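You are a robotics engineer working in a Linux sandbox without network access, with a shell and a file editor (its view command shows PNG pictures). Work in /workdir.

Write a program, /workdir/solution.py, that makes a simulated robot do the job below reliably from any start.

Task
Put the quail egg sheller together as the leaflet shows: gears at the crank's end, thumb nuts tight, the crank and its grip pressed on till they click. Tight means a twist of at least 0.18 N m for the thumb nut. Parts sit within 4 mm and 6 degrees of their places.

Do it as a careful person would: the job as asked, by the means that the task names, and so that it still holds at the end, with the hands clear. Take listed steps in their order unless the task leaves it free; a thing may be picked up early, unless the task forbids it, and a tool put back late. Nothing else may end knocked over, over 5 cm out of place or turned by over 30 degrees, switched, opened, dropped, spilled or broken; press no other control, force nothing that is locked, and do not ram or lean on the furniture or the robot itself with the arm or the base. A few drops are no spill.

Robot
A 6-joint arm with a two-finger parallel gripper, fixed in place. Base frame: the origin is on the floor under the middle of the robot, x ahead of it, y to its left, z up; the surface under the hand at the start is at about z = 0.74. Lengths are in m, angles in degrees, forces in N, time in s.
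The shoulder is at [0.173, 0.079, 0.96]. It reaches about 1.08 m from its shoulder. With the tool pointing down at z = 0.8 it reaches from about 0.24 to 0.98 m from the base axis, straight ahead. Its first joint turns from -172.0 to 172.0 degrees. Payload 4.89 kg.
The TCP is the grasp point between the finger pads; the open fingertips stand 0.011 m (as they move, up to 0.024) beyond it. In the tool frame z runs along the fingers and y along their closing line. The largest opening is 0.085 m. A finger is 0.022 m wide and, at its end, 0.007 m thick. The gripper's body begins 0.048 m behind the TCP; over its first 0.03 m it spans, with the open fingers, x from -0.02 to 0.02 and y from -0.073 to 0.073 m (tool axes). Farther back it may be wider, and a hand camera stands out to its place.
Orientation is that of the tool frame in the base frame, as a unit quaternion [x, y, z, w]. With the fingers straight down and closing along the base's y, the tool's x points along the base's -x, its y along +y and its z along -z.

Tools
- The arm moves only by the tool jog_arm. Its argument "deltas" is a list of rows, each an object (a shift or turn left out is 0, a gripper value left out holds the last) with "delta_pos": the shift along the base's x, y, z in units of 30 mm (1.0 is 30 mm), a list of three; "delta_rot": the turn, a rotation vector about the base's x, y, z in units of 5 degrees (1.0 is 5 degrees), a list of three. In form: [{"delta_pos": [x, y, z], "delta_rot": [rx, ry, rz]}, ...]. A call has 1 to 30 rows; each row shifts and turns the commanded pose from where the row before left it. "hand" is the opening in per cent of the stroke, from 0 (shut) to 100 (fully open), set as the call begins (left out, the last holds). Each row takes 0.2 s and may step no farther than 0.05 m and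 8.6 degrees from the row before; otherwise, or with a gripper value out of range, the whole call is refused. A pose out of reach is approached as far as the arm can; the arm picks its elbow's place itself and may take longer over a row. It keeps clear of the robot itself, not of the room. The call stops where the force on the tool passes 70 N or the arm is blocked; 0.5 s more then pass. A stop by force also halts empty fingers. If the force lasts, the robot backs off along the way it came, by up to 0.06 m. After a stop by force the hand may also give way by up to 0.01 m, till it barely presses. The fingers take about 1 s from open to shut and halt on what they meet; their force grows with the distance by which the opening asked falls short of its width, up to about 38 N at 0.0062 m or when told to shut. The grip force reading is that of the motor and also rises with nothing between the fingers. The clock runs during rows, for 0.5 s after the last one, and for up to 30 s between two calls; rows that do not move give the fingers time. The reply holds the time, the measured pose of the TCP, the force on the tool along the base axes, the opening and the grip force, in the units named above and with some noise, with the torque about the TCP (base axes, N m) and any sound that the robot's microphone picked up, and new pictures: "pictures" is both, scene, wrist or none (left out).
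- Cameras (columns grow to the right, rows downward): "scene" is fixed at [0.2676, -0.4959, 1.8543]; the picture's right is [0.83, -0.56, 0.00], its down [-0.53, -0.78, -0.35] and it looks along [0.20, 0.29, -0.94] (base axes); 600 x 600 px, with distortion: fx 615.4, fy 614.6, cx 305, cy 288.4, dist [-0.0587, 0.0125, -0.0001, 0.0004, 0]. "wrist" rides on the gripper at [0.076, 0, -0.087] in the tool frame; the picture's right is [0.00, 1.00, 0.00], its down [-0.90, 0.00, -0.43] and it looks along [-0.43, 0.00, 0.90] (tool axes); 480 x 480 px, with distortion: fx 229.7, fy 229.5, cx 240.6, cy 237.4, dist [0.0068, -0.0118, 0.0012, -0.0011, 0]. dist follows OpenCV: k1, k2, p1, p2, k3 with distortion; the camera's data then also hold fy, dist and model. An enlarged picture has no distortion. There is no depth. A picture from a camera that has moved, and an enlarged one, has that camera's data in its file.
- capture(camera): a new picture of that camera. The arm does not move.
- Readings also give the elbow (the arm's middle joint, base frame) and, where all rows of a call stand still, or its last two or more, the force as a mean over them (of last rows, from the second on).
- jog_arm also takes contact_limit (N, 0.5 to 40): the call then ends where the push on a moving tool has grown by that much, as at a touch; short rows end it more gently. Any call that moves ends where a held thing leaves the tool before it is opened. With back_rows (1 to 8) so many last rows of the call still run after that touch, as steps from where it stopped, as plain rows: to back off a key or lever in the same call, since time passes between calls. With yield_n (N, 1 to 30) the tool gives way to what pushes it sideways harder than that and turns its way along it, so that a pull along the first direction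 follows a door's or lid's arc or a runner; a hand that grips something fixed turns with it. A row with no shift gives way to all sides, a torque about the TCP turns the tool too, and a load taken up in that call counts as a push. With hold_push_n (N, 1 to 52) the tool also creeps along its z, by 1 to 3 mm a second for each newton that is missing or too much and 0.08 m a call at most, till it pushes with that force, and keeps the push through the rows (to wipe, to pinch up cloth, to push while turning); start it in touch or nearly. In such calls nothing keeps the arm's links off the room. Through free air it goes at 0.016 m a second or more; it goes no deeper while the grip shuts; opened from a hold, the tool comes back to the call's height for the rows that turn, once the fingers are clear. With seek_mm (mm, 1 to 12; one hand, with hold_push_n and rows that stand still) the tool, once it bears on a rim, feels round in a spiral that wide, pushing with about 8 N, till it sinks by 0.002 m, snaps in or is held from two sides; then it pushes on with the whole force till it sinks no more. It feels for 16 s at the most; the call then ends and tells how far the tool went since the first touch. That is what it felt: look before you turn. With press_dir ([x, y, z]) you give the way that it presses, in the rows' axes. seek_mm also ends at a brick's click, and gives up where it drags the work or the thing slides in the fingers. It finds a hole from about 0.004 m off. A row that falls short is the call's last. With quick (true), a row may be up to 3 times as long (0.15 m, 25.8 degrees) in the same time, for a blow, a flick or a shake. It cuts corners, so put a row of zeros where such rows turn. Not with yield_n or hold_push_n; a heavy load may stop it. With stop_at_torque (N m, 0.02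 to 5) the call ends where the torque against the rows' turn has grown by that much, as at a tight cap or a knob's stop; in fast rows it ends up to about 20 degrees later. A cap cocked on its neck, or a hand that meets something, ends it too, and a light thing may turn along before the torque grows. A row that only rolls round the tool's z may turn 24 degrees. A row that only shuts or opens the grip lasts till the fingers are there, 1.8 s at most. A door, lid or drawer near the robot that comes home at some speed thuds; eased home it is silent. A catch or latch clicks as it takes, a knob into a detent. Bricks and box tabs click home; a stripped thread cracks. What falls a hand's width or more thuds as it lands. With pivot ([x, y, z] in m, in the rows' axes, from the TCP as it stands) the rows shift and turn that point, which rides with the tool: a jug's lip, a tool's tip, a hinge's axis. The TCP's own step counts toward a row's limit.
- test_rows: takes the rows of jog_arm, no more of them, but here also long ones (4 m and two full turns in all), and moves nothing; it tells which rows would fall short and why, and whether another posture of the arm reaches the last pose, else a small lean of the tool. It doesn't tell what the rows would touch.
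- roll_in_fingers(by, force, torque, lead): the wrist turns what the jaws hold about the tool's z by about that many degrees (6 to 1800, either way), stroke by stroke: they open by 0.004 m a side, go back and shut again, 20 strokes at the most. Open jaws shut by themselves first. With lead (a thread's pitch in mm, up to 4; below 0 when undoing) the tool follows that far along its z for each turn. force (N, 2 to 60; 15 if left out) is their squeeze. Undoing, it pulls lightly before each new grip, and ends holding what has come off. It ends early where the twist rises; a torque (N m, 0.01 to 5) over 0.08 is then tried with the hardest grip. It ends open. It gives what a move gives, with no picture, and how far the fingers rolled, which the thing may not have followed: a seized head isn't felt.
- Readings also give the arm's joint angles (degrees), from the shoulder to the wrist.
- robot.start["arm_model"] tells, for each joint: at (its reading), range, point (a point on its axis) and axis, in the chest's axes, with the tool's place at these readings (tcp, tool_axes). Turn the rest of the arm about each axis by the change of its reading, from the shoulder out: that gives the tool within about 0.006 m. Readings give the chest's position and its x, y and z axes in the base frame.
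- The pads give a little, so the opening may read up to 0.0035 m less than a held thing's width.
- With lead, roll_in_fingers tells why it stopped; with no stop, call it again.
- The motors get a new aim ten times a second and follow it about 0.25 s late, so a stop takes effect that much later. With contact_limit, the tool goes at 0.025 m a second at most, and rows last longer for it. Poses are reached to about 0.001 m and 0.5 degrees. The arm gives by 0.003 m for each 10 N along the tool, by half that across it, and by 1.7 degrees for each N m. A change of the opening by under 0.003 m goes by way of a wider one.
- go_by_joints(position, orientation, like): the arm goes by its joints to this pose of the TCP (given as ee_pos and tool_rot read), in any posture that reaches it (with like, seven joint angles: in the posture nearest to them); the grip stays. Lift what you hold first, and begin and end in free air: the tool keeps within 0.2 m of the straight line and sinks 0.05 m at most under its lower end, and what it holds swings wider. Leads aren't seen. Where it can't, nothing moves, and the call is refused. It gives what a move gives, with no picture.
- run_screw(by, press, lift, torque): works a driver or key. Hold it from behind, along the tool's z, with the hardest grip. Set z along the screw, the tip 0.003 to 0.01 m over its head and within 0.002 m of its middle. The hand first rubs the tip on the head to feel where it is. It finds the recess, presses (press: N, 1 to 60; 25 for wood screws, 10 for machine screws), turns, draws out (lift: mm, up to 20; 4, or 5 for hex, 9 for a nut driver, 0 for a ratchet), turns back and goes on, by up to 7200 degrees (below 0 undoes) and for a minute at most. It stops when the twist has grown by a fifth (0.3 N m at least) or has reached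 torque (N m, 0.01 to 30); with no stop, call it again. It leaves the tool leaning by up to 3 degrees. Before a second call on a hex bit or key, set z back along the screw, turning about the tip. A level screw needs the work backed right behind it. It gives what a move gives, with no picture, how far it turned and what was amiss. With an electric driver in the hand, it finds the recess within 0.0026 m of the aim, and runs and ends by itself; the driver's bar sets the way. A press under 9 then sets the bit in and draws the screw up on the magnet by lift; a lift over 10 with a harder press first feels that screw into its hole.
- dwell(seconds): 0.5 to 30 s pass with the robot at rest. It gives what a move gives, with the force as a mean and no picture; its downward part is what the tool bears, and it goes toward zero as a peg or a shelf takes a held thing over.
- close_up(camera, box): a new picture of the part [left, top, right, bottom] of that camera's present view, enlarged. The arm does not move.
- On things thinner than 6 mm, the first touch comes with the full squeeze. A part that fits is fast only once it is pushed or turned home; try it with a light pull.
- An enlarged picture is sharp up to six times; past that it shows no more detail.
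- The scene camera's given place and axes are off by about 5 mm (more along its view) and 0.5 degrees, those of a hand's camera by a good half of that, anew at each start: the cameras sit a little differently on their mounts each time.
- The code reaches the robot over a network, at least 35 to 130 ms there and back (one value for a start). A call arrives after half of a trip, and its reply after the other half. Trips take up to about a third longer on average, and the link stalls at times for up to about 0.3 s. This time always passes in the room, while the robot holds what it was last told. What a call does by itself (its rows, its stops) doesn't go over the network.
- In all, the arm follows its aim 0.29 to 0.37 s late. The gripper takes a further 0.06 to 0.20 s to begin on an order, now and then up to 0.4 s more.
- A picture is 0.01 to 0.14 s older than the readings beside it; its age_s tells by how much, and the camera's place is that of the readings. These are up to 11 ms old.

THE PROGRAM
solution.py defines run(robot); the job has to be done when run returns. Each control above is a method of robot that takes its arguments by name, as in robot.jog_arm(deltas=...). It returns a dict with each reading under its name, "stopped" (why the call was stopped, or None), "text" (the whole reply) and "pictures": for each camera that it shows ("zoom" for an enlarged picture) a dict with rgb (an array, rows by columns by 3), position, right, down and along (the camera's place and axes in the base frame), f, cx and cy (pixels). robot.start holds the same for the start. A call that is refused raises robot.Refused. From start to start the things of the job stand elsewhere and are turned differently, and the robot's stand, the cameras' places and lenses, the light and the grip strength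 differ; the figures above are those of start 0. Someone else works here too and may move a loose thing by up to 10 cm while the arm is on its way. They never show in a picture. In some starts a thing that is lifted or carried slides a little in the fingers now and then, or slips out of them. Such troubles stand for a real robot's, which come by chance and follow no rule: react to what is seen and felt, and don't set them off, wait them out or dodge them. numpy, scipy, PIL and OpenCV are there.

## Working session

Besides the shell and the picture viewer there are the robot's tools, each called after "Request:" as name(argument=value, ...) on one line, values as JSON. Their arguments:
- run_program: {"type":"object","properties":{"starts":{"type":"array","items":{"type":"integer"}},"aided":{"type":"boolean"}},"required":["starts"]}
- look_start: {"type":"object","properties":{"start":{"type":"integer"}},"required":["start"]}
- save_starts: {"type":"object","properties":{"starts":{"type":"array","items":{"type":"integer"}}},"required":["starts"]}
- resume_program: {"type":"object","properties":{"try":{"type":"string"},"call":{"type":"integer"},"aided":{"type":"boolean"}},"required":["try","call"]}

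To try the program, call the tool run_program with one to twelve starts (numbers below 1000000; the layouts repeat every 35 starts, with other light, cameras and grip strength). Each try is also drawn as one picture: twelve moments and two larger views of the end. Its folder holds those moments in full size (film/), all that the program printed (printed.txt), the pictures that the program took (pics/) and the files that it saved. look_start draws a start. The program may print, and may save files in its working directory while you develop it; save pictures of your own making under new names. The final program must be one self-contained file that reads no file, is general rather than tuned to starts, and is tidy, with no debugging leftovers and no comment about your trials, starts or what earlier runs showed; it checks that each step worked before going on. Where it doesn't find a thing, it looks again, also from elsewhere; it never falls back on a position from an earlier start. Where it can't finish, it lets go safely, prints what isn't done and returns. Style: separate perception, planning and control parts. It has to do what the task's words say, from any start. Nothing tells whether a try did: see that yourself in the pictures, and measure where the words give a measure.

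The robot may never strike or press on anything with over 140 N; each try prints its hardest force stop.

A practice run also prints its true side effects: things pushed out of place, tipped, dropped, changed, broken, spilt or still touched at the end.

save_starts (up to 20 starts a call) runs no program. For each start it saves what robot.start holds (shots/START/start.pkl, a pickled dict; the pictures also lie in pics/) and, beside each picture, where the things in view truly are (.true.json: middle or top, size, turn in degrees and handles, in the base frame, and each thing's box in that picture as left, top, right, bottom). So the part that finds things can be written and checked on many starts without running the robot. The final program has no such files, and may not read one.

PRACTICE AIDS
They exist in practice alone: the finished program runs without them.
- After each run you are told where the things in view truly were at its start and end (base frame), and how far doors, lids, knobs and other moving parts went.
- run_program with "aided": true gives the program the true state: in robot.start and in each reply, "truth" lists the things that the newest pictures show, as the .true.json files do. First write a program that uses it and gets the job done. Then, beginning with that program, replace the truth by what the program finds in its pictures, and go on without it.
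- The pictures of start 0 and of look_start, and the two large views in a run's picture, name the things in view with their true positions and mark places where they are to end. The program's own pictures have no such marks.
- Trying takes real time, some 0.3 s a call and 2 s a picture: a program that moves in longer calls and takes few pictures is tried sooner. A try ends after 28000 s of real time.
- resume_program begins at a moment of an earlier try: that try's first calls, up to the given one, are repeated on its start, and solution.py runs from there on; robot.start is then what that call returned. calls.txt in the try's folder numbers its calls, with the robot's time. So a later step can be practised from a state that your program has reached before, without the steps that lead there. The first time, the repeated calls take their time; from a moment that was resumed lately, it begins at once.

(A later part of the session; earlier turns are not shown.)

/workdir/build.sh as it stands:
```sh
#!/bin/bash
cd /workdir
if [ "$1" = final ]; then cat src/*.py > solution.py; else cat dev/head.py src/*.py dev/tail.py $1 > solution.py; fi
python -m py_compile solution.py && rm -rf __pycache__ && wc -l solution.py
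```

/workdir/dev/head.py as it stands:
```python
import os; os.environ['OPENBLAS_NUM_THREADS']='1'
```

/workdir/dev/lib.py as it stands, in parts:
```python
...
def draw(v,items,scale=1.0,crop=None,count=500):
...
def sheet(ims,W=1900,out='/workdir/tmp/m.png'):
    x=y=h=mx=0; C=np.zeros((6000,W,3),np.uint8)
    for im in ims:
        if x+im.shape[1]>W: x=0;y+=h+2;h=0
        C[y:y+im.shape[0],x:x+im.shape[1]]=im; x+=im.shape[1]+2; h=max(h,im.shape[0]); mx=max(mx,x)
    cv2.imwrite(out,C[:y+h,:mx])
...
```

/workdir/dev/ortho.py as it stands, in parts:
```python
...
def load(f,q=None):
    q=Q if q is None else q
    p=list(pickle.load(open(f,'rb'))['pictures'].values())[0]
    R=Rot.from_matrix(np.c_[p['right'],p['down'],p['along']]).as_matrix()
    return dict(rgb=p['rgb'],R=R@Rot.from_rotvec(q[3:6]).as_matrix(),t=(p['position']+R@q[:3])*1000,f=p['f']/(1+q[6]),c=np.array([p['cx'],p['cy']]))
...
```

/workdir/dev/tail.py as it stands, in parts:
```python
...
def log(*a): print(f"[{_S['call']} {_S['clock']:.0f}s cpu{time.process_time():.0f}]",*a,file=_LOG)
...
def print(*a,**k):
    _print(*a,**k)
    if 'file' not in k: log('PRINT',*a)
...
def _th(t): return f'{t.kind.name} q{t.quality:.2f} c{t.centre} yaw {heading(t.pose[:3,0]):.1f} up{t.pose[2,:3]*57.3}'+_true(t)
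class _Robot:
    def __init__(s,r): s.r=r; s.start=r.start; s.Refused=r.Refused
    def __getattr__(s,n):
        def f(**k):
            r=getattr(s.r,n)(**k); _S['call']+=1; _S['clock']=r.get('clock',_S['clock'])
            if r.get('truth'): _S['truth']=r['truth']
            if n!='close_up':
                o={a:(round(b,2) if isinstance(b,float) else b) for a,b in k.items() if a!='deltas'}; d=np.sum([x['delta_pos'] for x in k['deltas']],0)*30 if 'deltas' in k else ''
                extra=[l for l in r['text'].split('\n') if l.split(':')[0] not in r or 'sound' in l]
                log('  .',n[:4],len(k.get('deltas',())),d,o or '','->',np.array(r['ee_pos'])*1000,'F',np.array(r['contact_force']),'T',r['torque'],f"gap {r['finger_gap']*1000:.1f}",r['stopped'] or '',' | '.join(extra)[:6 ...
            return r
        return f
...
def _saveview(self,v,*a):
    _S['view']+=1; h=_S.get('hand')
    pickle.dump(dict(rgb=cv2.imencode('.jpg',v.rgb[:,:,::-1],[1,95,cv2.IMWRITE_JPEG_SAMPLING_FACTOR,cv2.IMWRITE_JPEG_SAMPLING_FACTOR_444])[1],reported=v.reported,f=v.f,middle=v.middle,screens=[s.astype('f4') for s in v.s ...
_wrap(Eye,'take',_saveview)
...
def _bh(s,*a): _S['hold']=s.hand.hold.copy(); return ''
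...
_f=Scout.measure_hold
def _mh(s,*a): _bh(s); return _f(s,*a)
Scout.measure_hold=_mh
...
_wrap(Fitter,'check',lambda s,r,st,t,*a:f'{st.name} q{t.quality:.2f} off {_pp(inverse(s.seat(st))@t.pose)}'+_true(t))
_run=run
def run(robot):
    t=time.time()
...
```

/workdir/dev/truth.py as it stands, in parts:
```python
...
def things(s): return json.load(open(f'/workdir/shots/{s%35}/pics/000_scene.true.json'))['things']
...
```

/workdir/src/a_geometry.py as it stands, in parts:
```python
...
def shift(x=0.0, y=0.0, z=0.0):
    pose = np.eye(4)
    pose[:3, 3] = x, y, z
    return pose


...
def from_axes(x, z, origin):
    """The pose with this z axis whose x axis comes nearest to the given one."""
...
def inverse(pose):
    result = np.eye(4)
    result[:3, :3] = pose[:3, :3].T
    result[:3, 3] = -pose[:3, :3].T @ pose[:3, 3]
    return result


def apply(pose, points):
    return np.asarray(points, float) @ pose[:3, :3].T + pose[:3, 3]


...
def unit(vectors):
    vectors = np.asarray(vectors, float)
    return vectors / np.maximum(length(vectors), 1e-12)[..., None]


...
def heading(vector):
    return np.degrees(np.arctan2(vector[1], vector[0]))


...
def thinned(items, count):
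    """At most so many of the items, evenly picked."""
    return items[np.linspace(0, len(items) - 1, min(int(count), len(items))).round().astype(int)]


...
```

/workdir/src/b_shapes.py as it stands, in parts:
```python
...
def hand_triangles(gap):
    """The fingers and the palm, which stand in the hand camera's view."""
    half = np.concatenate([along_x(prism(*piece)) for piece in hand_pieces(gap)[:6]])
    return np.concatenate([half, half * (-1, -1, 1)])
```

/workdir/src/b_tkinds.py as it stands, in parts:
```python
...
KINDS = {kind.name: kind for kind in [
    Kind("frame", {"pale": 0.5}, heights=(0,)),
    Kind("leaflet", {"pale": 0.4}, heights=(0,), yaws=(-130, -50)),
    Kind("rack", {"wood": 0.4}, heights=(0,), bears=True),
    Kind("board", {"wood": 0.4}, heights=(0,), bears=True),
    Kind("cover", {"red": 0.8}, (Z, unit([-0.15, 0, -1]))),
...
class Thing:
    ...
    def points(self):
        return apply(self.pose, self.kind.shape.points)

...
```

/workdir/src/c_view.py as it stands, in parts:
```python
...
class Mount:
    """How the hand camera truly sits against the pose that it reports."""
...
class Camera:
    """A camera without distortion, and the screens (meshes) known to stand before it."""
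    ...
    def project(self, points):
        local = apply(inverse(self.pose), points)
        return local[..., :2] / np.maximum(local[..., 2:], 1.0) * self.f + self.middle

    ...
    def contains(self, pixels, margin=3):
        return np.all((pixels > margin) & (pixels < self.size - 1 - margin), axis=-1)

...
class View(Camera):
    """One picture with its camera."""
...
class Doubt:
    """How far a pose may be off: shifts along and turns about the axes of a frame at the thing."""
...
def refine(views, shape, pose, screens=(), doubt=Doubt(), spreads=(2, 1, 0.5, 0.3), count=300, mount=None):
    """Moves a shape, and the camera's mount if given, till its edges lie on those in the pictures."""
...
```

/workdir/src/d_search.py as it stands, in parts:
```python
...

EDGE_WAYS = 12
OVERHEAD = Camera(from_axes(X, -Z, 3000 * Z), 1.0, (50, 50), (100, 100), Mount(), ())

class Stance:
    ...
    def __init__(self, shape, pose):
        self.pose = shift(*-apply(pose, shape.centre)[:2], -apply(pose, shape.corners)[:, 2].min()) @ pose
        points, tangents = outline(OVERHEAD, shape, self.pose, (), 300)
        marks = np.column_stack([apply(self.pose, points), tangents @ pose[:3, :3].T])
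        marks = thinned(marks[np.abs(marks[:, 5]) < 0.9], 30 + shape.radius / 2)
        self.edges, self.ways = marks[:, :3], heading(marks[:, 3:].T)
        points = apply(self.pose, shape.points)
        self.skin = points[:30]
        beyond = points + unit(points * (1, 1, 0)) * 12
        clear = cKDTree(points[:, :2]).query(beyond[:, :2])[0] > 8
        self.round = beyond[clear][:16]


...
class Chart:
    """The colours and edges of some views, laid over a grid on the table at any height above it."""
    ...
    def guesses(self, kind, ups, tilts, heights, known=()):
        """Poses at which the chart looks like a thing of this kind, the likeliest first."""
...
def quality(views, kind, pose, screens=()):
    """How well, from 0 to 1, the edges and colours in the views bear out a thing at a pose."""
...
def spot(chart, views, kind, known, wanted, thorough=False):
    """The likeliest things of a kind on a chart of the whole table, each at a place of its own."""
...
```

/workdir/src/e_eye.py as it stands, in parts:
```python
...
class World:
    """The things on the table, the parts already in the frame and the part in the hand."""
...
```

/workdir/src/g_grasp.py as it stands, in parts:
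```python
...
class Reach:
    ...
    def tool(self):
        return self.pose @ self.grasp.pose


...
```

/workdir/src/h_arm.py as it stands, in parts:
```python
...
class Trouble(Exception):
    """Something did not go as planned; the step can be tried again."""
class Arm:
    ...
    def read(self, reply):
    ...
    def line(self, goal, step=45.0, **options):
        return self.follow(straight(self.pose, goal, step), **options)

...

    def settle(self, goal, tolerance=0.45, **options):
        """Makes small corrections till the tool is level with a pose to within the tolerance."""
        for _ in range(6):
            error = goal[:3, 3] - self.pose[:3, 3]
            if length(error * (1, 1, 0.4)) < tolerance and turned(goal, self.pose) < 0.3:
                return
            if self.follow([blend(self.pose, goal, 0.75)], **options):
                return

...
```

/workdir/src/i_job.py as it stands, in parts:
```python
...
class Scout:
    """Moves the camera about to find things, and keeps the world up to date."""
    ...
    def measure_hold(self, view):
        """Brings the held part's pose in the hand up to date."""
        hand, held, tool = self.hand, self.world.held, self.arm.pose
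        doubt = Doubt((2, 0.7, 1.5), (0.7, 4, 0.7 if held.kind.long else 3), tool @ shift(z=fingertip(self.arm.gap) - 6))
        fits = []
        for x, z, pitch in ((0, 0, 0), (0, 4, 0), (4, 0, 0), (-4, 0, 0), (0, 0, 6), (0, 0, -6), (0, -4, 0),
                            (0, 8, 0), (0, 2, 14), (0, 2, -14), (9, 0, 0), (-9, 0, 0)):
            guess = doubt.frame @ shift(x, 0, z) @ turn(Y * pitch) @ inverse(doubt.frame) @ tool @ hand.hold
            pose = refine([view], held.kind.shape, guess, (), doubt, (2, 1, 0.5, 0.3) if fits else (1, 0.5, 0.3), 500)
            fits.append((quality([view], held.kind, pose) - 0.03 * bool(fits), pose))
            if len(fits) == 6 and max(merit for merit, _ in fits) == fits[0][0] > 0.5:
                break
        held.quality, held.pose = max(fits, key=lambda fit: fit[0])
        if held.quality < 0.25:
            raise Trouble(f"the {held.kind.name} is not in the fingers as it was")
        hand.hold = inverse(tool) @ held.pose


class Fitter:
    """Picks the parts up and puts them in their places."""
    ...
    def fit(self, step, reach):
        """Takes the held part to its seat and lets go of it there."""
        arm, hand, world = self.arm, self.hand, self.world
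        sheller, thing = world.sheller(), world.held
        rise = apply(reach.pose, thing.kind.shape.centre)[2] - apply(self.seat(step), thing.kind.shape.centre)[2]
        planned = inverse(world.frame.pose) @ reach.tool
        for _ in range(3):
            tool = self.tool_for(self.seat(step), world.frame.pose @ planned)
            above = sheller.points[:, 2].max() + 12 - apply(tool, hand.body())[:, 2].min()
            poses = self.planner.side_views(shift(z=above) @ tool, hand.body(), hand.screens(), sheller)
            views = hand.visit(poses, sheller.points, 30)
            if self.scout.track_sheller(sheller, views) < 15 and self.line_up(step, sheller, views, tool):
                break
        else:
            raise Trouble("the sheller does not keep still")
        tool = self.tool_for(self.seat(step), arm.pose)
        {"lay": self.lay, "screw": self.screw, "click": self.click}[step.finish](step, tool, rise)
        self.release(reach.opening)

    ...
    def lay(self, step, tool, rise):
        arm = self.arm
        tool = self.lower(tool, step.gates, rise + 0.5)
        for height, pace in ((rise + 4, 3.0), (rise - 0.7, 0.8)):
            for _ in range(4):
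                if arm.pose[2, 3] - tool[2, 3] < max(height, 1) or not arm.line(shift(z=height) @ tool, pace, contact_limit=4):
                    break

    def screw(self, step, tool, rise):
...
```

View /workdir/runs/011_start4/film.png

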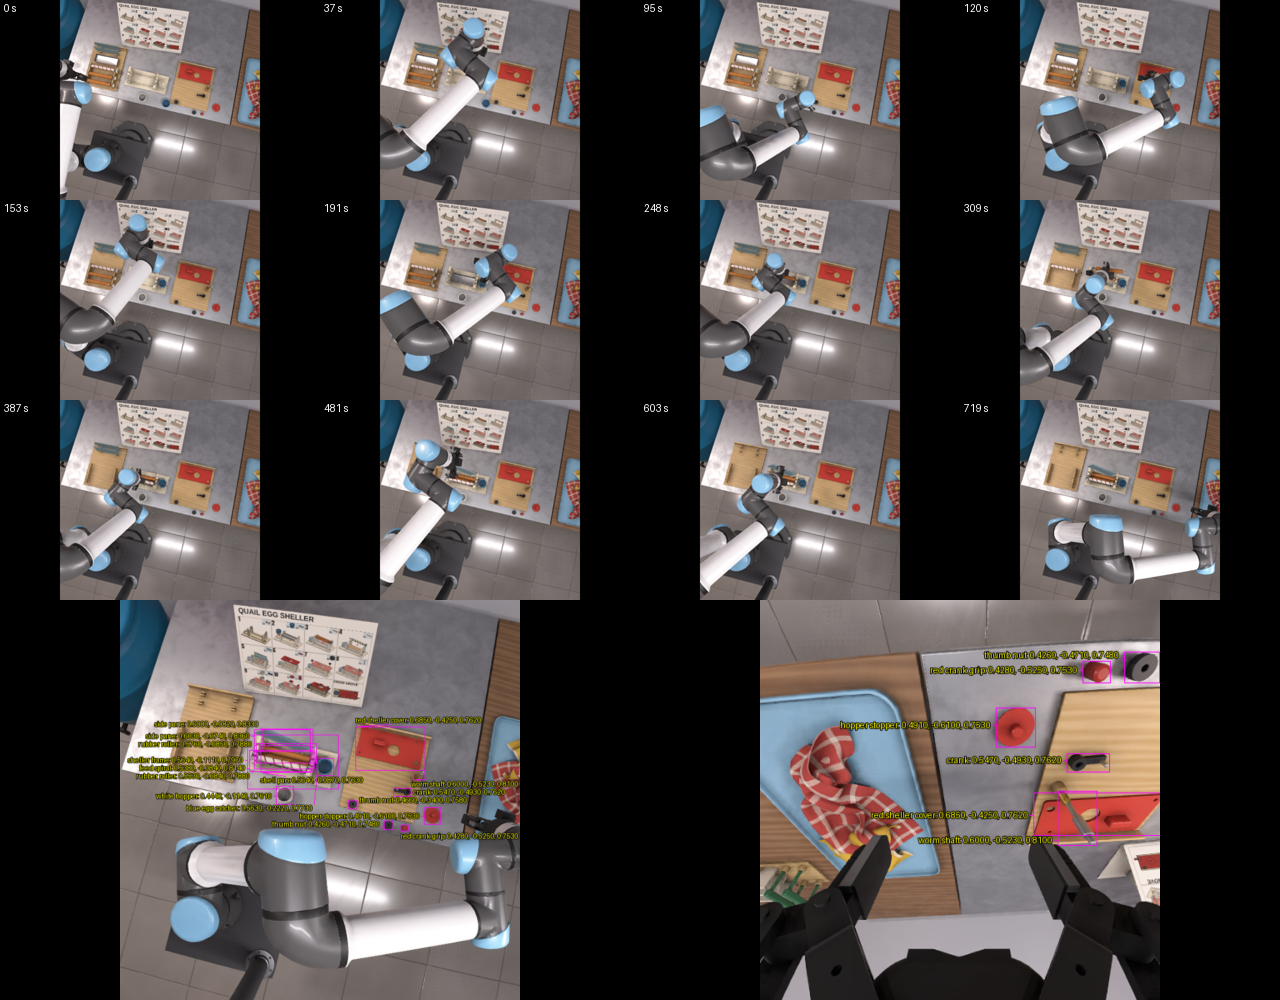

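```bash
cd /workdir && awk '/^\[(109|11[0-8]|12[4-9]|13[0-9]|14[0-9]|15[0-2]) /' runs/011_start4/log.txt | cut -c1-230; awk '/^\[(26[0-9]|27[0-7]) /' runs/011_start4/log.txt | cut -c1-330
```

```text
[109 198s cpu57] take => view 39
[109 198s cpu59] study => True roller q0.59 c[474.9 192.5 771.3] yaw -88.9 up[-0.1 -2.9 57.2] true-est [ 0.1  0.5 -0.3] tilt 0 yaw -89.0
[109 198s cpu59] to_seat => width 22 gcost 0.0 [470.9 192.4 790. ] lean[  0.3 -12.1   0. ] yaw 91 open 40 cost 2.0 -> [575.6 -85.  806.8] lean[-0. -0.  0.] yaw -91 open 34 cost 1.8
[110 206s cpu59]   . jog_ 27 [ -28.2  -13.7 -160.2] {'hand': 47.06} -> [461.6 190.6 829.6] F [-0.5  0.2 -0.7] T [-0.02, -0.01, 0.01] gap 39.7  
[111 206s cpu60] take => view 40
[112 208s cpu60]   . jog_ 4 [  4.6   1.4 -16.2] {'contact_limit': 5} -> [465.9 191.7 814.1] F [ 0.4  0.1 -0.7] T [-0.02, 0.0, 0.01] gap 39.7  
[113 211s cpu60]   . jog_ 10 [  5.4   0.4 -24.1] {'contact_limit': 5} -> [470.5 192.6 789.4] F [0.1 0.5 0.3] T [0.01, -0.01, 0.01] gap 39.7  
[114 212s cpu60]   . jog_ 1 [ 0.6 -0.4  0.4]  -> [470.8 191.6 789.3] F [-0.4  0.1 -0.6] T [-0.03, 0.02, 0.04] gap 39.7  
[115 213s cpu60]   . jog_ 1 [0.4 0.4 0.5]  -> [471.7 191.9 789.2] F [-0.1  1.5 -0.1] T [-0.02, 0.01, -0.01] gap 39.7  
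[116 214s cpu60]   . jog_ 1 [0. 0. 0.] {'hand': 0.0} -> [471.6 191.8 790.2] F [-0.2 -0.7  0. ] T [-0.03, 0.03, 0.05] gap 22.1  
[117 216s cpu60]   . jog_ 7 [-0.3  0.3 27.8] {'contact_limit': 15} -> [472.6 191.7 817.8] F [-1.6  0.  -1. ] T [-0.01, 0.02, 0.01] gap 22.1  
[118 216s cpu60] take => view 41
[118 216s cpu60] measure_hold => roller q0.77 change [ 0.  -0.3  0. ] r[-0.   0.1 -0. ] true-est [ 0.1  0.8 -1. ] tilt 1 yaw -88.0
[124 228s cpu60] take => view 44
[124 228s cpu60] measure_hold => roller q0.67 change [-0.2 -0.6  0. ] r[ 0.  -0.   0.1] true-est [ 0.6 -0.3 -0.5] tilt 12 yaw 89.0
[124 228s cpu60] line_up => True seat change [-0.1  0.1 -0. ] r[-0.  0.  0.]
[124 228s cpu60] lay seat tool [576.4 -84.6 807. ]
[125 230s cpu60]   . jog_ 7 [  0.1  -0.4 -23.3] {'contact_limit': 6} -> [575.2 -85.8 868.2] F [ 0.8  1.  -2. ] T [0.0, 0.01, 0.01] gap 22.1  
[126 231s cpu60]   . jog_ 1 [0.9 0.9 0.2] {'contact_limit': 6} -> [576.1 -85.3 868.9] F [-0.5 -0.1  0. ] T [0.03, 0.0, 0.0] gap 22.1  
[127 232s cpu60]   . jog_ 1 [ 0.2  0.6 -0.3] {'contact_limit': 6} -> [576.8 -84.1 868.5] F [ 0.4  0.4 -0.9] T [-0.03, -0.02, 0.04] gap 22.1  
[128 233s cpu60]   . jog_ 1 [-0.3 -0.3  0. ] {'contact_limit': 6} -> [576.8 -84.1 868.5] F [-0.9  0.6 -0.8] T [0.04, -0.04, 0.05] gap 22.1  
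[129 234s cpu60]   . jog_ 1 [-0.3 -0.3  0. ] {'contact_limit': 6} -> [575.7 -84.5 868.1] F [-0.4 -0.4  0.3] T [-0.02, -0.03, 0.0] gap 22.1  
[130 235s cpu60]   . jog_ 1 [ 0.5 -0.   0.3] {'contact_limit': 6} -> [576.7 -84.3 868.7] F [-0.8  0.5 -0.9] T [0.01, -0.02, -0.04] gap 22.1  
[131 236s cpu60]   . jog_ 1 [-0.2 -0.2 -0.1] {'contact_limit': 6} -> [576.8 -84.5 868.2] F [-0.1  0.  -1.3] T [-0.02, -0.01, 0.0] gap 22.1  
[132 239s cpu60]   . jog_ 10 [-0.4 -0.1 -9.2] {'contact_limit': 4} -> [576.6 -85.1 860.4] F [ 1.1  0.3 -0.8] T [-0.01, -0.02, -0.02] gap 22.1  
[133 240s cpu60]   . jog_ 1 [-0.2  0.5 -0.9] {'contact_limit': 6} -> [576.6 -85.  859.8] F [ 0.3  0.  -1. ] T [-0.02, -0.03, -0.04] gap 22.1  
[134 240s cpu60]   . jog_ 1 [-0.1  0.3 -0.2] {'contact_limit': 6} -> [576.4 -84.1 859.2] F [ 0.3 -0.2 -0.2] T [0.03, 0.01, 0.0] gap 22.1  
[135 241s cpu60]   . jog_ 1 [ 0.  -0.3  0.2] {'contact_limit': 6} -> [576.4 -84.  858.9] F [-0.3 -1.4 -0.9] T [0.03, -0.01, 0.02] gap 22.1  
[136 242s cpu60]   . jog_ 1 [ 0.  -0.4  0.5] {'contact_limit': 6} -> [576.5 -85.1 859.9] F [-0.6  0.2 -1.1] T [0.01, -0.03, -0.02] gap 22.1  
[137 243s cpu60]   . jog_ 1 [-0.1  0.4 -0.3] {'contact_limit': 6} -> [576.4 -84.2 859.5] F [ 0.5  0.6 -1.7] T [-0.04, -0.04, -0.02] gap 22.1  
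[138 246s cpu61]   . jog_ 10 [ 0.  -0.4 -9.5] {'contact_limit': 4} -> [575.7 -84.6 850.1] F [-0.6 -0.1 -1.2] T [-0.01, 0.01, -0.01] gap 22.1  
[139 248s cpu61]   . jog_ 8 [  0.7   0.  -26.6] {'contact_limit': 6} -> [576.5 -84.  823.9] F [0.2 0.  0.1] T [0.03, 0.01, 0.02] gap 22.1  
[140 249s cpu61]   . jog_ 1 [-0.1 -0.4 -0.3] {'contact_limit': 6} -> [576.5 -84.  823.9] F [-0.3  0.4 -0.6] T [0.04, 0.01, 0.06] gap 22.1  
[141 250s cpu61]   . jog_ 1 [-0.1 -0.4 -0.3] {'contact_limit': 6} -> [576.5 -85.  823.2] F [-0.8  0.6 -0.8] T [0.04, 0.03, 0.06] gap 22.1  
[142 251s cpu61]   . jog_ 1 [-0.1  0.3  0.2] {'contact_limit': 6} -> [576.6 -85.1 822.9] F [ 0.2 -0.4 -1. ] T [-0.01, -0.03, 0.02] gap 22.1  
[143 252s cpu61]   . jog_ 1 [-0.1  0.4  0.5] {'contact_limit': 6} -> [576.5 -85.  823.5] F [ 0.  -0.4 -1.5] T [-0.01, -0.03, 0.0] gap 22.1  
[144 253s cpu61]   . jog_ 1 [-0.1  0.3  0. ] {'contact_limit': 6} -> [576.4 -84.  823.2] F [-0.4  0.4 -1. ] T [0.02, -0.03, 0.02] gap 22.1  
[145 254s cpu61]   . jog_ 1 [ 0.  -0.4  0.2] {'contact_limit': 6} -> [576.6 -84.9 824.2] F [ 0.3  0.2 -1.8] T [-0.01, 0.0, -0.01] gap 22.1  
[146 257s cpu61]   . jog_ 11 [ -0.2   0.3 -10.2] {'contact_limit': 4} -> [576.3 -84.6 814.7] F [-2.4 -1.5 -0.6] T [-0.04, 0.04, -0.16] gap 22.1  
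[147 258s cpu61]   . jog_ 2 [ 0.1  0.  -3.7] {'contact_limit': 4} -> [576.2 -84.5 811.3] F [-1.  -0.4 -1.3] T [0.0, 0.0, -0.02] gap 22.1  
[148 260s cpu61]   . jog_ 7 [ 0.2 -0.1 -5. ] {'contact_limit': 4} -> [576.4 -84.9 808.1] F [0.1 0.  0.4] T [0.15, -0.01, -0.08] gap 22.1 stopped in row 7: the force on the tool changed by as much as was asked; the commanded pose n
[149 262s cpu61]   . jog_ 3 [ 0.   0.3 -1.8] {'contact_limit': 4} -> [576.5 -84.7 808.2] F [-1.1 -0.6  0.5] T [0.23, 0.01, -0.07] gap 22.1 stopped in row 3: the force on the tool changed by as much as was asked; the commanded pose
[150 263s cpu61]   . jog_ 3 [-0.1  0.1 -1.9] {'contact_limit': 4} -> [576.5 -84.7 808. ] F [ 0.1 -0.6  2.3] T [0.27, 0.0, -0.04] gap 22.1  
[150 263s cpu61] lay => off [ 0.1 -0.1  1. ]
[151 264s cpu61]   . jog_ 1 [0. 0. 0.] {'hand': 40.0} -> [576.1 -84.7 806.8] F [-0.1  0.7 -0.4] T [0.0, 0.0, 0.03] gap 33.9  
[152 266s cpu61]   . jog_ 6 [ 0.2  0.3 30. ] {'contact_limit': 10} -> [576.6 -84.3 836.9] F [ 0.3 -0.7 -0.2] T [-0.02, -0.04, -0.01] gap 33.9  
[260 445s cpu74]   . jog_ 6 [  0.6  -3.3 -18.7] {'contact_limit': 6} -> [607.8 -94.6 933.6] F [ 0.7 -0.3  0.2] T [0.01, 0.03, 0.03] gap 3.0  
[261 446s cpu74]   . jog_ 1 [-0.4  0.3 -0.2] {'contact_limit': 6} -> [607.4 -93.6 933.6] F [ 0.2  0.5 -0.4] T [0.03, 0.02, -0.01] gap 3.0  
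[262 447s cpu74]   . jog_ 1 [-0.1 -0.5 -0.2] {'contact_limit': 6} -> [606.7 -94.8 934.3] F [ 0.6  0.2 -0.3] T [0.0, 0.02, -0.02] gap 3.0  
[263 448s cpu74]   . jog_ 1 [ 0.5  0.4 -0.7] {'contact_limit': 6} -> [607.9 -94.5 933.1] F [-0.8 -0.3 -0.8] T [0.0, 0.02, 0.01] gap 3.0  
[264 449s cpu74]   . jog_ 1 [-0.4  0.2  0.2] {'contact_limit': 6} -> [607.5 -94.3 933.8] F [-0.5  0.  -0.6] T [0.03, -0.02, -0.01] gap 3.0  
[265 450s cpu74]   . jog_ 1 [-0.1  0.1 -0.4] {'contact_limit': 6} -> [607.7 -94.7 932.8] F [ 0.4 -0.2 -0.6] T [0.0, 0.01, 0.01] gap 3.0  
[266 451s cpu74]   . jog_ 1 [-0.3  0.4  0.4] {'contact_limit': 6} -> [607.4 -93.5 932.7] F [-0.3  0.7 -0.7] T [0.0, -0.05, 0.01] gap 3.0  
[267 454s cpu74]   . jog_ 9 [-0.1 -0.7 -8.9] {'contact_limit': 4} -> [606.9 -94.3 923.1] F [ 0.1 -0.9  0.1] T [0.0, -0.01, 0.02] gap 3.0  
[268 455s cpu74]   . jog_ 24 [  0.4   0.1 -69.6] {'contact_limit': 4} -> [606.6 -94.2 915.1] F [-0.3 -0.8 -0.1] T [0.04, -0.03, 0.0] gap 3.0 stopped in row 5: the force on the tool changed by as much as was asked; the commanded pose now lies on the row's line, as far along as the tool got 
[269 456s cpu74]   . jog_ 21 [  0.7  -0.  -61.6] {'contact_limit': 4} -> [606.7 -94.3 914.6] F [ 0.7 -0.6 -0.3] T [0.03, -0.03, -0.04] gap 3.0 stopped in row 3: the force on the tool changed by as much as was asked; the commanded pose now lies on the row's line, as far along as the tool got 
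[270 458s cpu74]   . jog_ 21 [  0.6   0.1 -61.1] {'contact_limit': 4} -> [606.7 -94.4 913.8] F [ 0.1 -0.8 -0.6] T [-0.01, -0.01, 0.05] gap 3.0 stopped in row 3: the force on the tool changed by as much as was asked; the commanded pose now lies on the row's line, as far along as the tool got 
[271 459s cpu74]   . jog_ 21 [  0.6   0.2 -60.3] {'contact_limit': 4} -> [606.5 -94.4 913.3] F [ 0.2 -0.6 -1. ] T [0.03, -0.02, -0.04] gap 3.0 stopped in row 3: the force on the tool changed by as much as was asked; the commanded pose now lies on the row's line, as far along as the tool got 
[272 460s cpu74]   . jog_ 30 [  0.3   0.1 -23.9] {'contact_limit': 4} -> [606.6 -94.8 912.8] F [ 0.3 -0.1  0.2] T [0.13, -0.03, -0.02] gap 3.0 stopped in row 6: the force on the tool changed by as much as was asked; the commanded pose now lies on the row's line, as far along as the tool got 
[273 462s cpu74]   . jog_ 30 [  0.3   0.2 -24. ] {'contact_limit': 4} -> [606.7 -95.1 912.3] F [-1.1  0.2  1.4] T [0.12, 0.01, 0.01] gap 3.0 stopped in row 5: the force on the tool changed by as much as was asked; the commanded pose now lies on the row's line, as far along as the tool got 
[274 464s cpu74]   . jog_ 30 [  0.2   0.3 -23.8] {'contact_limit': 4} -> [607.1 -95.2 912.5] F [-0.4  0.1  0.2] T [-0.02, -0.01, 0.02] gap 3.0 stopped in row 4: the force on the tool changed by as much as was asked; the commanded pose now lies on the row's line, as far along as the tool got 
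[275 465s cpu74]   . jog_ 30 [  0.1   0.4 -23.9] {'contact_limit': 4} -> [607.2 -95.  912. ] F [ 0.6 -0.2  0.6] T [0.03, -0.02, -0.01] gap 3.0 stopped in row 5: the force on the tool changed by as much as was asked; the commanded pose now lies on the row's line, as far along as the tool got 
[275 465s cpu74] lay => off [-0.1 -0.8 62.5]
[276 466s cpu74]   . jog_ 1 [0. 0. 0.] {'hand': 17.65} -> [606.9 -93.5 912.1] F [ 0.4 -0.7 -0.8] T [0.0, 0.0, -0.03] gap 14.6  
[277 468s cpu74]   . jog_ 6 [-0.2 -3.6 29.8] {'contact_limit': 10} -> [607.1 -99.1 942.1] F [0.  0.  0.2] T [-0.02, 0.0, 0.0] gap 14.6  
```

```bash
cd /workdir && grep -v '  \. \|take =>\|line_up $' runs/011_start6/log.txt | cut -c1-200 | sed -n '2p;5,100p' | grep 'measure\|check\|PRINT\|lay =>\|calib' | head -40; grep take_stock runs/011_start6/log.txt | head -1
```

```text
[25 38s cpu9] calibrate => True frame q0.58 c[ 606.9 -213.8  799.5] yaw -5.6 up[ 0.   0.  57.3] true-est [-0.9 -1.2 -2.5] tilt 0 yaw -6.0 table 739.5 mount [ 1.5 -1.5  3.8] r[-0.1 -0.3  0. ]
[48 100s cpu50] measure_hold => catcher q0.81 change [-0.1  1.2 -0.3] r[0.1 0.1 0. ] true-est [-0.8 -1.5  0. ] tilt 0 yaw -49.0
[54 109s cpu51] measure_hold => catcher q0.80 change [-0.5 -0.2 -0.3] r[ 0. -0. -0.] true-est [-0.  -0.8 -0.5] tilt 0 yaw -9.0
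[66 126s cpu51] lay => off [-0.1 -0.4  1.3]
[74 136s cpu51] check => catcher q0.88 off [-0.2  0.   0.7] r[ 0.1 -0.  -0. ] true-est [-0.  -1.  -0.1] tilt 0 yaw -9.0
[94 164s cpu53] measure_hold => pan q0.81 change [ 1.1  0.5 -0.1] r[-0.6  0.1 -0. ] true-est [ 0.5 -0.6  0.4] tilt 1 yaw -89.0
[100 173s cpu54] measure_hold => pan q0.73 change [-0.4  0.5  0.5] r[-0.4  0.5  0.1] true-est [-0.  -0.4  0.6] tilt 0 yaw 174.0
[112 193s cpu54] lay => off [-0.   0.4  0.4]
[120 203s cpu55] check => pan q0.68 off [-0.7  1.5  0.2] r[ 1.5 -0.   0.1] true-est [-0.3 -1.2  0.7] tilt 0 yaw 174.0
[133 224s cpu57] measure_hold => roller q0.73 change [-0.4  0.5  0.6] r[0.  0.2 0. ] true-est [-0.3  0.2  0.5] tilt 1 yaw -88.0
[139 233s cpu58] measure_hold => roller q0.73 change [-0.4  0.5  0.1] r[ 0.  -0.5 -0. ] true-est [-0.7 -1.   0.4] tilt 3 yaw -6.0
[161 263s cpu58] lay => off [-0.1 -0.   0.3]
[169 273s cpu59] check => first roller q0.72 off [ 0.1 -0.4  0.1] r[ 0.  0. -0.] true-est [-0.9 -1.2  0.2] tilt 0 yaw -6.0
[190 303s cpu62] measure_hold => roller q0.73 change [-0.4  0.7  0.1] r[ 0.  -0.1  0.3] true-est [-0.2  0.1  0.4] tilt 1 yaw -89.0
[196 312s cpu63] measure_hold => roller q0.75 change [-0.4  0.1  0.7] r[ 0.  -0.5  0. ] true-est [-0.2 -1.4  0.1] tilt 46 yaw -6.0
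[216 340s cpu63] lay => off [-0.5  0.   3.1]
[224 350s cpu63] check => second roller q0.63 off [-0.6  0.8  1. ] r[0.  0.3 0. ] true-est [-0.9 -1.3 -0.7] tilt 30 yaw -6.0
[238 373s cpu65] measure_hold => spiral q0.67 change [-0.3  0.4  0.1] r[ 0.  -0.  -0.1] true-est [-0.9  0.1  0.8] tilt 1 yaw -88.0
[244 382s cpu66] measure_hold => spiral q0.61 change [-0.8  0.3  1.4] r[-0.  -1.1  0.1] true-est [-1.  -0.8 -0.5] tilt 9 yaw -6.0
[262 406s cpu67] lay => off [-0.2 -0.1  0.3]
[270 417s cpu67] check => spiral q0.65 off [-0.1 -0.  -0.2] r[ 0.   0.  -0.1] true-est [-0.3 -0.4  0.3] tilt 9 yaw -6.0
[283 438s cpu69] measure_hold => pane q0.86 change [-1.8  0.2 -0.7] r[ 0.  -2.9 -0. ] true-est [-0.1 -1.7 -0.5] tilt 0 yaw -88.0
[289 447s cpu70] measure_hold => pane q0.76 change [ 1.6  0.6 -1.2] r[ 0.1  2.2 -0. ] true-est [-0.7 -1.2 -1.7] tilt 3 yaw 174.0
[295 461s cpu70] lay => off [-0.  -0.1  6. ]
[303 472s cpu70] check => first pane q0.65 off [ 0.7 -0.3  1.4] r[0.  0.2 0.1] true-est [-0.7 -0.4 -0.9] tilt 0 yaw 174.0
[320 496s cpu72] measure_hold => pane q0.84 change [-1.7  0.2 -3.6] r[ 0.1 -3.9 -0.1] true-est [ 0.4 -2.1 -3. ] tilt 0 yaw -88.0
[326 505s cpu73] measure_hold => pane q0.81 change [-0.2  0.2  0.8] r[ 0.  -0.8  0. ] true-est [-3.  -0.5 -2.2] tilt 4 yaw 175.0
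[378 575s cpu73] PRINT second pane: it does not go in
[386 586s cpu75] PRINT second pane: there is no way to take hold of the pane
[392 593s cpu76] PRINT second pane: there is no way to take hold of the pane
[398 600s cpu78] PRINT second pane: there is no way to take hold of the pane
[404 608s cpu80] PRINT second pane: there is no way to take hold of the pane
[410 616s cpu82] PRINT second pane: there is no way to take hold of the pane
[416 624s cpu83] PRINT second pane: there is no way to take hold of the pane
[422 631s cpu85] PRINT second pane: there is no way to take hold of the pane
[25 38s cpu47] take_stock => frame 0.58 [ 607 -214  800]; rack 0.58 [651 116 758]; board 0.65 [ 648 -524  755]; cover 0.71 [ 734 -524  763]; pane 0.70 [750 119 790]; pane 0.51 [782 120 789]; roller 0.62 [528 113 770]; roller 0.52 [580 115 771]; spiral 0.65 [633 117 771]; pan 0.70 [695 117 758]; catcher 0.76 [ 552 -704  760]; stopper 0.74 [ 634 -450  763]; hopper 0.83 [ 501 -358  761]; shaft 0.62 [ 650 -622  809]; crank 0.73 [ 568 -540  764]; nut 0.86 [ 504 -476  759]; nut 0.75 [ 597 -380  748]; grip 0.74 [ 522 -546  766]
```

```bash
cd /workdir && cat >> dev/lib.py <<'EOF'
def lv(run,n,mount=None):
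    run=glob.glob(f'/workdir/runs/{run}')[0]
    d=pickle.load(open(f'{run}/v/{n}.pkl','rb'))
    if mount is None: mount=Mount(); mount.offset=d['mount']
    R=d['reported']; v=View(dict(rgb=cv2.imdecode(d['rgb'],1)[:,:,::-1].copy(),right=R[:3,0],along=R[:3,2],position=R[:3,3]/1000,f=d['f'],cx=d['middle'][0],cy=d['middle'][1]),mount,[s.astype(float) for s in d['screens']])
    v.name=f'{run.split("/")[-1][-3:]}:{n}'; v.d=d; return v
def lworld(v):
    w=World(); d=v.d['world']; w.table=d['table']
    for k,pose,q,seat,held in d['things']:
        t=Thing(KINDS[k],pose.copy(),q); w.things.append(t)
        if seat: w.seated[seat]=t
        if held: w.held=t; t.pose=v.d['tool']@v.d['hold']
    return w
EOF
cat > tmp/show.py <<'EOF'
# usage: show.py run n n n [-o overlay]
exec(open('/workdir/dev/lib.py').read())
ims=[]; over='-o' in sys.argv; sc=1.0; run=None
for a in sys.argv[1:]:
    if a=='-o': continue
    if a.startswith('s='): sc=float(a[2:]); continue
    if '_' in a: run=a; continue
    for n in (range(int(a.split('-')[0]),int(a.split('-')[1])+1) if '-' in a else [a]):
        v=lv(run,n); ims.append(draw(v,[(t.kind.shape,t.pose) for t in lworld(v).things if v.contains(v.project(t.points[:50])).any()] if over and v.d['world'] else [],sc))
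sheet(ims,1930)
EOF
grep 'take =>' runs/011_start4/log.txt | head -16 | tr '\n' ' '; python tmp/show.py s=0.66 011_start4 2-8 011_start6 4-6
```

```text
[1 0s cpu1] take => view 1 [4 3s cpu1] take => view 2 [5 3s cpu1] take => view 3 [7 6s cpu1] take => view 4 [8 6s cpu1] take => view 5 [10 8s cpu1] take => view 6 [12 11s cpu1] take => view 7 [13 11s cpu1] take => view 8 [15 22s cpu10] take => view 9 [17 25s cpu10] take => view 10 [19 29s cpu10] take => view 11 [21 31s cpu10] take => view 12 [23 37s cpu10] take => view 13 [25 39s cpu10] take => view 14 [27 71s cpu49] take => view 15 [29 73s cpu49] take => view 16 
```

View /workdir/tmp/m.png

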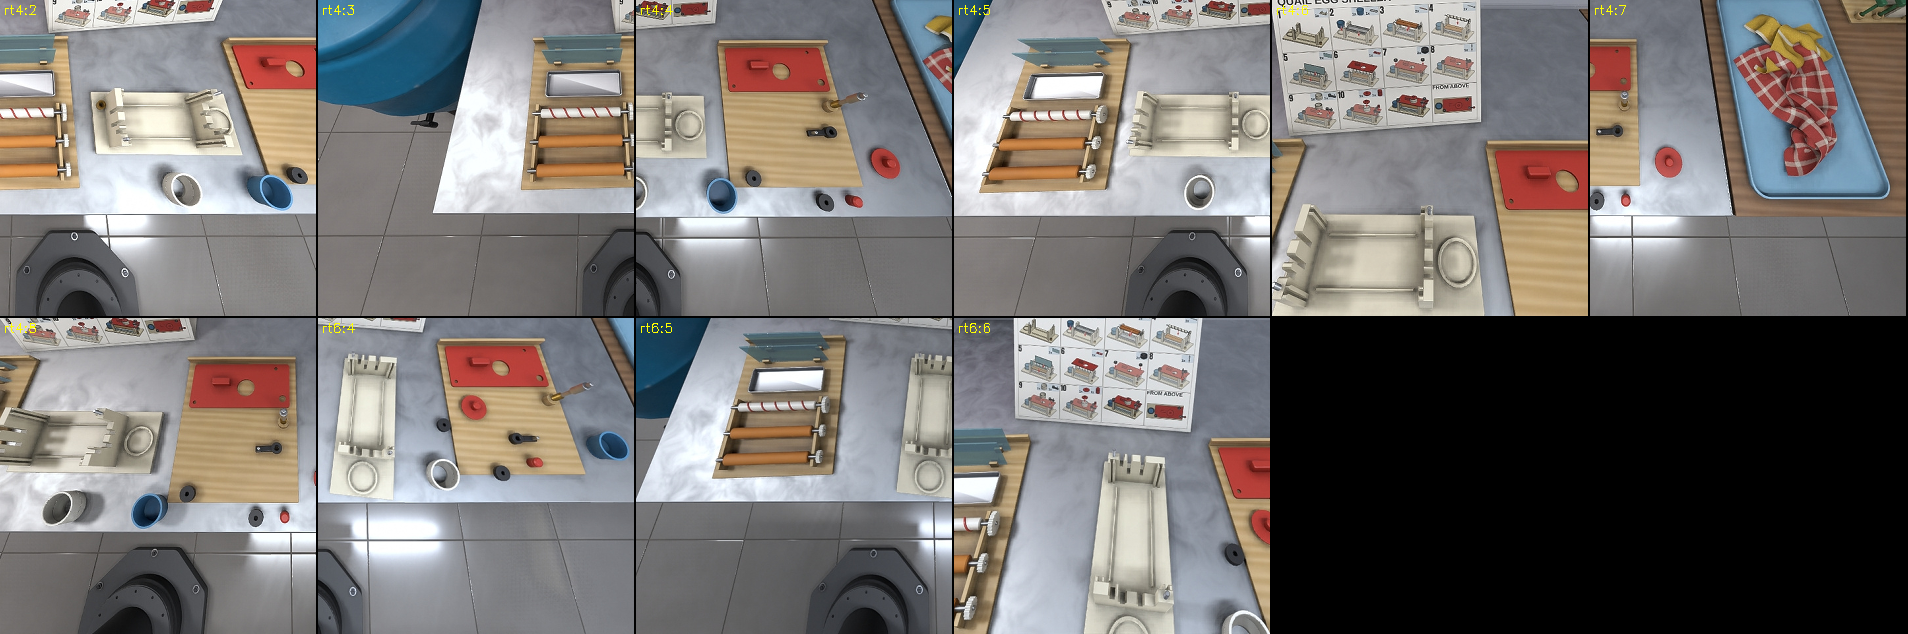

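```bash
cd /workdir && cat > tmp/lf.py <<'EOF'
exec(open('/workdir/dev/lib.py').read())
ims=[]
for run in sys.argv[1:]:
    l=lv(run,16); V=[lv(run,n,l.mount) for n in range(2,9)]; w=lworld(l); kind=KINDS['leaflet']; t0=time.time()
    ch=Chart(V,(550,-500),(1100,200),w.table,4,kind.shape.radius)
    G=ch.guesses(kind,1,(0,),(0,),[w.frame]); t1=time.time()
    F=spot(ch,V,kind,[w.frame],1); print(run,[(round(f.quality,2),f.pose[:2,3].round(),round(heading(f.pose[:3,0]))) for f in F],t1-t0,time.time()-t1)
    ims+=[draw(V[4],[(kind.shape,G[0])],count=3000)]+[draw(V[4],[(kind.shape,f.pose)],count=3000) for f in F[:1]]
sheet(ims,1930)
EOF
python tmp/lf.py 011_start4 011_start6
```

```text
011_start4 [(np.float64(0.16), array([531.,  95.]), -89), (np.float64(0.11), array([490.,  55.]), -82), (np.float64(0.1), array([ 504., -342.]), -90)] 2.9667019844055176 2.1672213077545166
011_start6 [(np.float64(0.14), array([578.,  27.]), -95), (np.float64(0.13), array([533.,  21.]), -89), (np.float64(0.12), array([ 534., -363.]), -96)] 2.8862123489379883 2.3438708782196045
```

View /workdir/tmp/m.png

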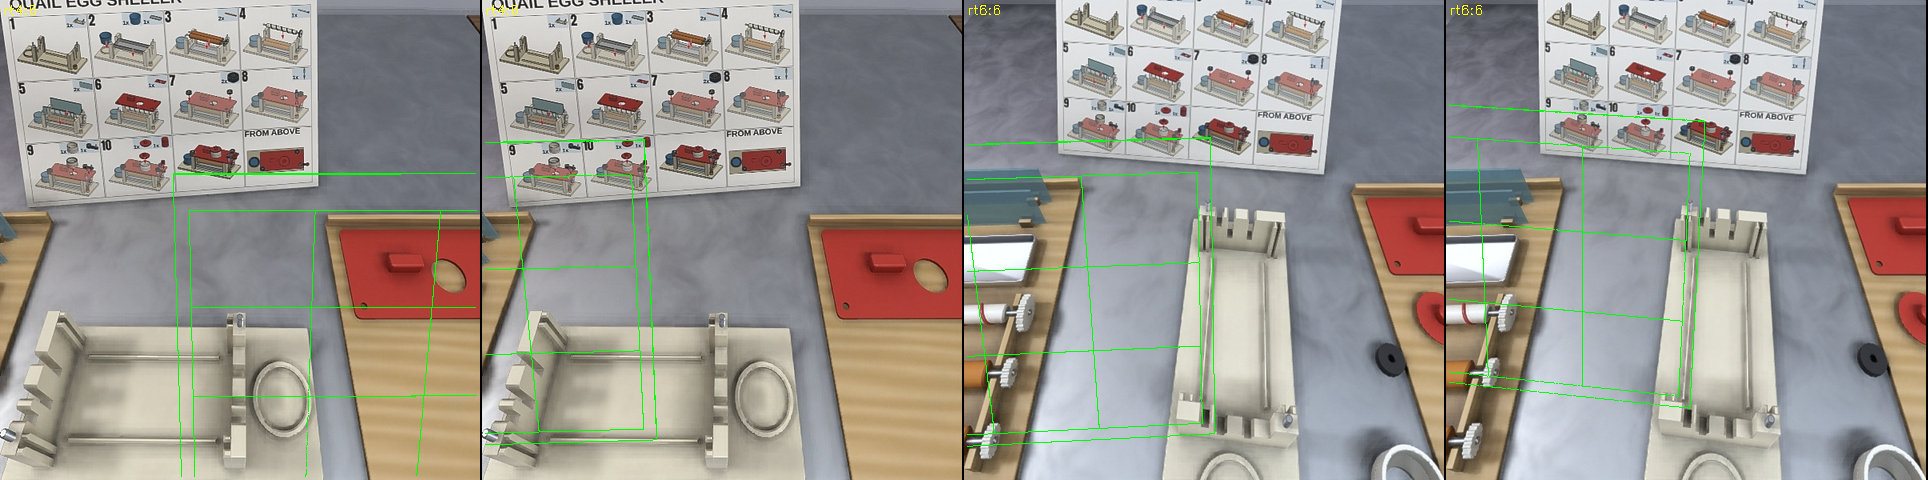

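```bash
cd /workdir && python - <<'EOF'
import re
p='src/d_search.py'; s=open(p).read()
s=s.replace("EDGE_WAYS = 12\n","EDGE_WAYS, CHART_TOP = 12, 122.0\n")
s=s.replace("marks = thinned(marks[np.abs(marks[:, 5]) < 0.9], 30 + shape.radius / 2)","marks = thinned(marks[(np.abs(marks[:, 5]) < 0.9) & (marks[:, 2] < CHART_TOP)], 30 + shape.radius / 2)")
s=s.replace("        points = apply(self.pose, shape.points)\n        self.skin = points[:30]\n        beyond = points + unit(points * (1, 1, 0)) * 12\n","        points = apply(self.pose, shape.points)\n        low = points[points[:, 2] < CHART_TOP]\n        self.skin = low[:30]\n        beyond = low + unit(low * (1, 1, 0)) * 12\n")
open(p,'w').write(s)
EOF
python tmp/lf.py 011_start4 011_start6
```

```text
011_start4 [(np.float64(0.65), array([792., -89.]), -85), (np.float64(0.39), array([ 799., -187.]), -85), (np.float64(0.19), array([ 773., -183.]), -95)] 0.7663872241973877 0.12151646614074707
011_start6 [(np.float64(0.64), array([ 852., -156.]), -95), (np.float64(0.15), array([741.,  31.]), -85), (np.float64(0.13), array([ 609., -478.]), -90)] 0.794226884841919 0.244279146194458
```

View /workdir/tmp/m.png

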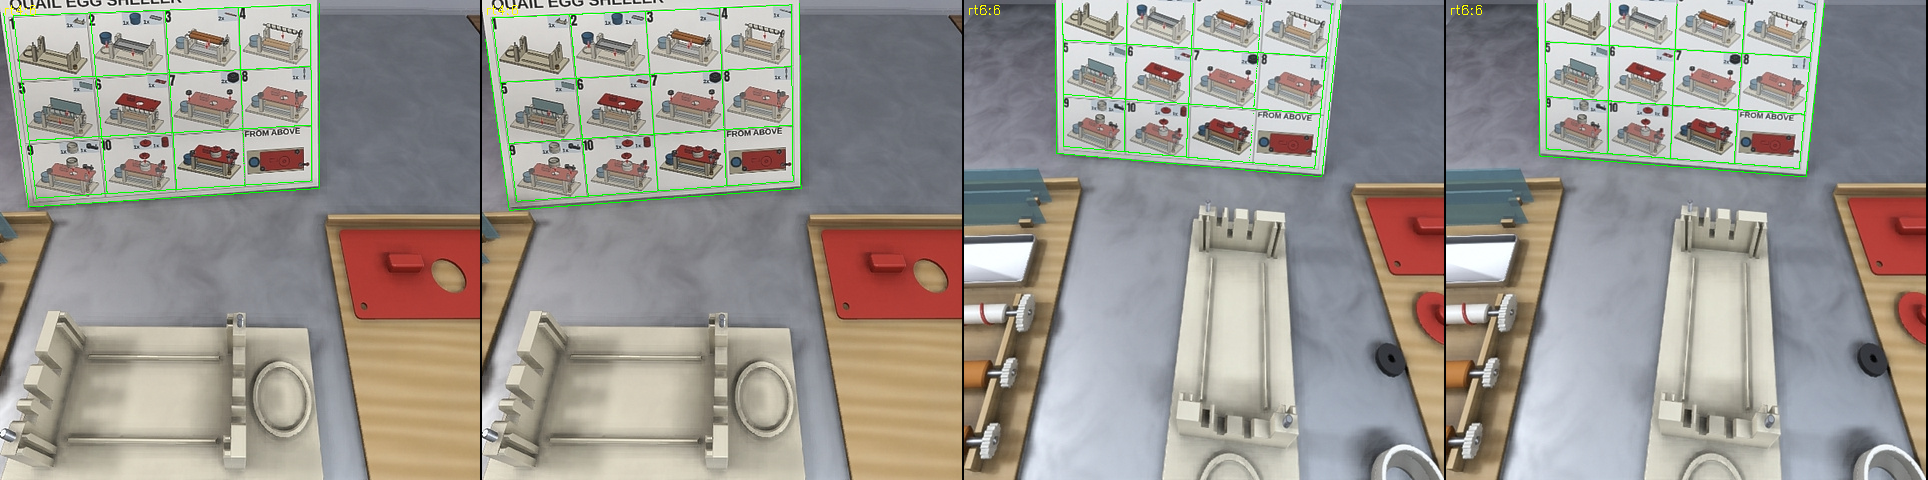

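```bash
cd /workdir && python - <<'EOF'
p='src/i_job.py'; s=open(p).read()
s=s.replace("""        fits = []
        for x, z, pitch in""","""        fits = []
        if held.kind.name in ("pane", "pan"):
            doubt = Doubt((1, 1, 0.05), (0.3, 0.02, 0.3), doubt.frame)
            held.pose = refine([view], held.kind.shape, tool @ hand.hold, (), doubt, (1, 0.5, 0.3), 500)
            held.quality = quality([view], held.kind, held.pose)
            hand.hold = inverse(tool) @ held.pose
            return
        for x, z, pitch in""")
s=s.replace("""                if arm.pose[2, 3] - tool[2, 3] < max(height, 1) or not arm.line(shift(z=height) @ tool, pace, contact_limit=4):
                    break
""","""                if arm.pose[2, 3] - tool[2, 3] < max(height, 1.5) or not arm.line(shift(z=height) @ tool, pace, contact_limit=4):
                    break
            if arm.pose[2, 3] - tool[2, 3] > height + 4:
                raise Trouble("it does not go down")
""")
open(p,'w').write(s)
p='src/h_arm.py'; s=open(p).read()
s=s.replace("def settle(self, goal, tolerance=0.45, **options)","def settle(self, goal, tolerance=0.7, **options)").replace("for _ in range(6):\n            error","for _ in range(3):\n            error")
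open(p,'w').write(s)
p='dev/tail.py'; s=open(p).read()
s=s.replace("def _mh(s,*a): _bh(s); return _f(s,*a)","""def _scene(h,pts,name):
    p=h.arm.robot.start['pictures']['scene']; c=Camera(from_axes(p['right'],p['along'],1000*np.array(p['position'])),p['f'],(p['cx'],p['cy']),(600,600),Mount(),())
    px=c.project(pts); side=max(np.ptp(px,axis=0).max()+40,100); o=np.clip((px.min(0)+px.max(0)-side)/2,0,600-side)
    r=h.arm.robot.close_up(camera='scene',box=np.round(np.r_[o,o+side]).tolist())
    log('scene',_saveview(None,View(r['pictures']['zoom'],Mount(),[apply(h.arm.pose,hand_triangles(h.arm.gap))])),name)
def _mh(s,*a):
    _bh(s); h=s.hand
    if h.world.held.kind.name in('pane','pan','shaft','cover'): _scene(h,apply(h.arm.pose@h.hold,h.world.held.kind.shape.corners),h.world.held.kind.name)
    return _f(s,*a)
_c=Scout.take_stock
def _ts(s,*a): _c(s,*a); _scene(s.hand,np.concatenate([t.points[:50] for t in s.world.things]),'all')
Scout.take_stock=_ts""")
s=s.replace("held_gap=h and h.held_gap,","held_gap=h and h.held_gap,joints=h and h.arm.joints,")
s=s.replace("r['stopped'] or '',' | '.join(extra)[:600])","_short(' | '.join(extra) or r['stopped'] or '')[:600])")
s=s.replace("class _Robot:","""def _short(t): return t.replace("the force on the tool changed by as much as was asked; the commanded pose now lies on the row's line, as far along as the tool got",'TOUCH').replace('stopped in row','row')
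class _Robot:""")
s=s.replace("_run=run\n","""_lg=Fitter.let_go
def _let(s,*a):
    _S['troubles']=_S.get('troubles',0)+1
    if _S['troubles']>_MAXT: raise RuntimeError('dev stop')
    return _lg(s,*a)
Fitter.let_go=_let
_run=run
""")
open(p,'w').write(s)
EOF
echo "_MAXT=1" >> dev/head.py; grep -m1 'stopped in row' runs/011_start4/log.txt; ./build.sh
```

```text
[94 180s cpu57]   . jog_ 3 [ 0.6 -0.4 -1.9] {'contact_limit': 4} -> [592.1 -86.4 786.7] F [0.  0.  0.9] T [0.06, -0.08, 0.03] gap 3.0 stopped in row 3: the force on the tool changed by as much as was asked; the commanded pose now lies on the row's line, as far along as the tool got 
1939 solution.py
```

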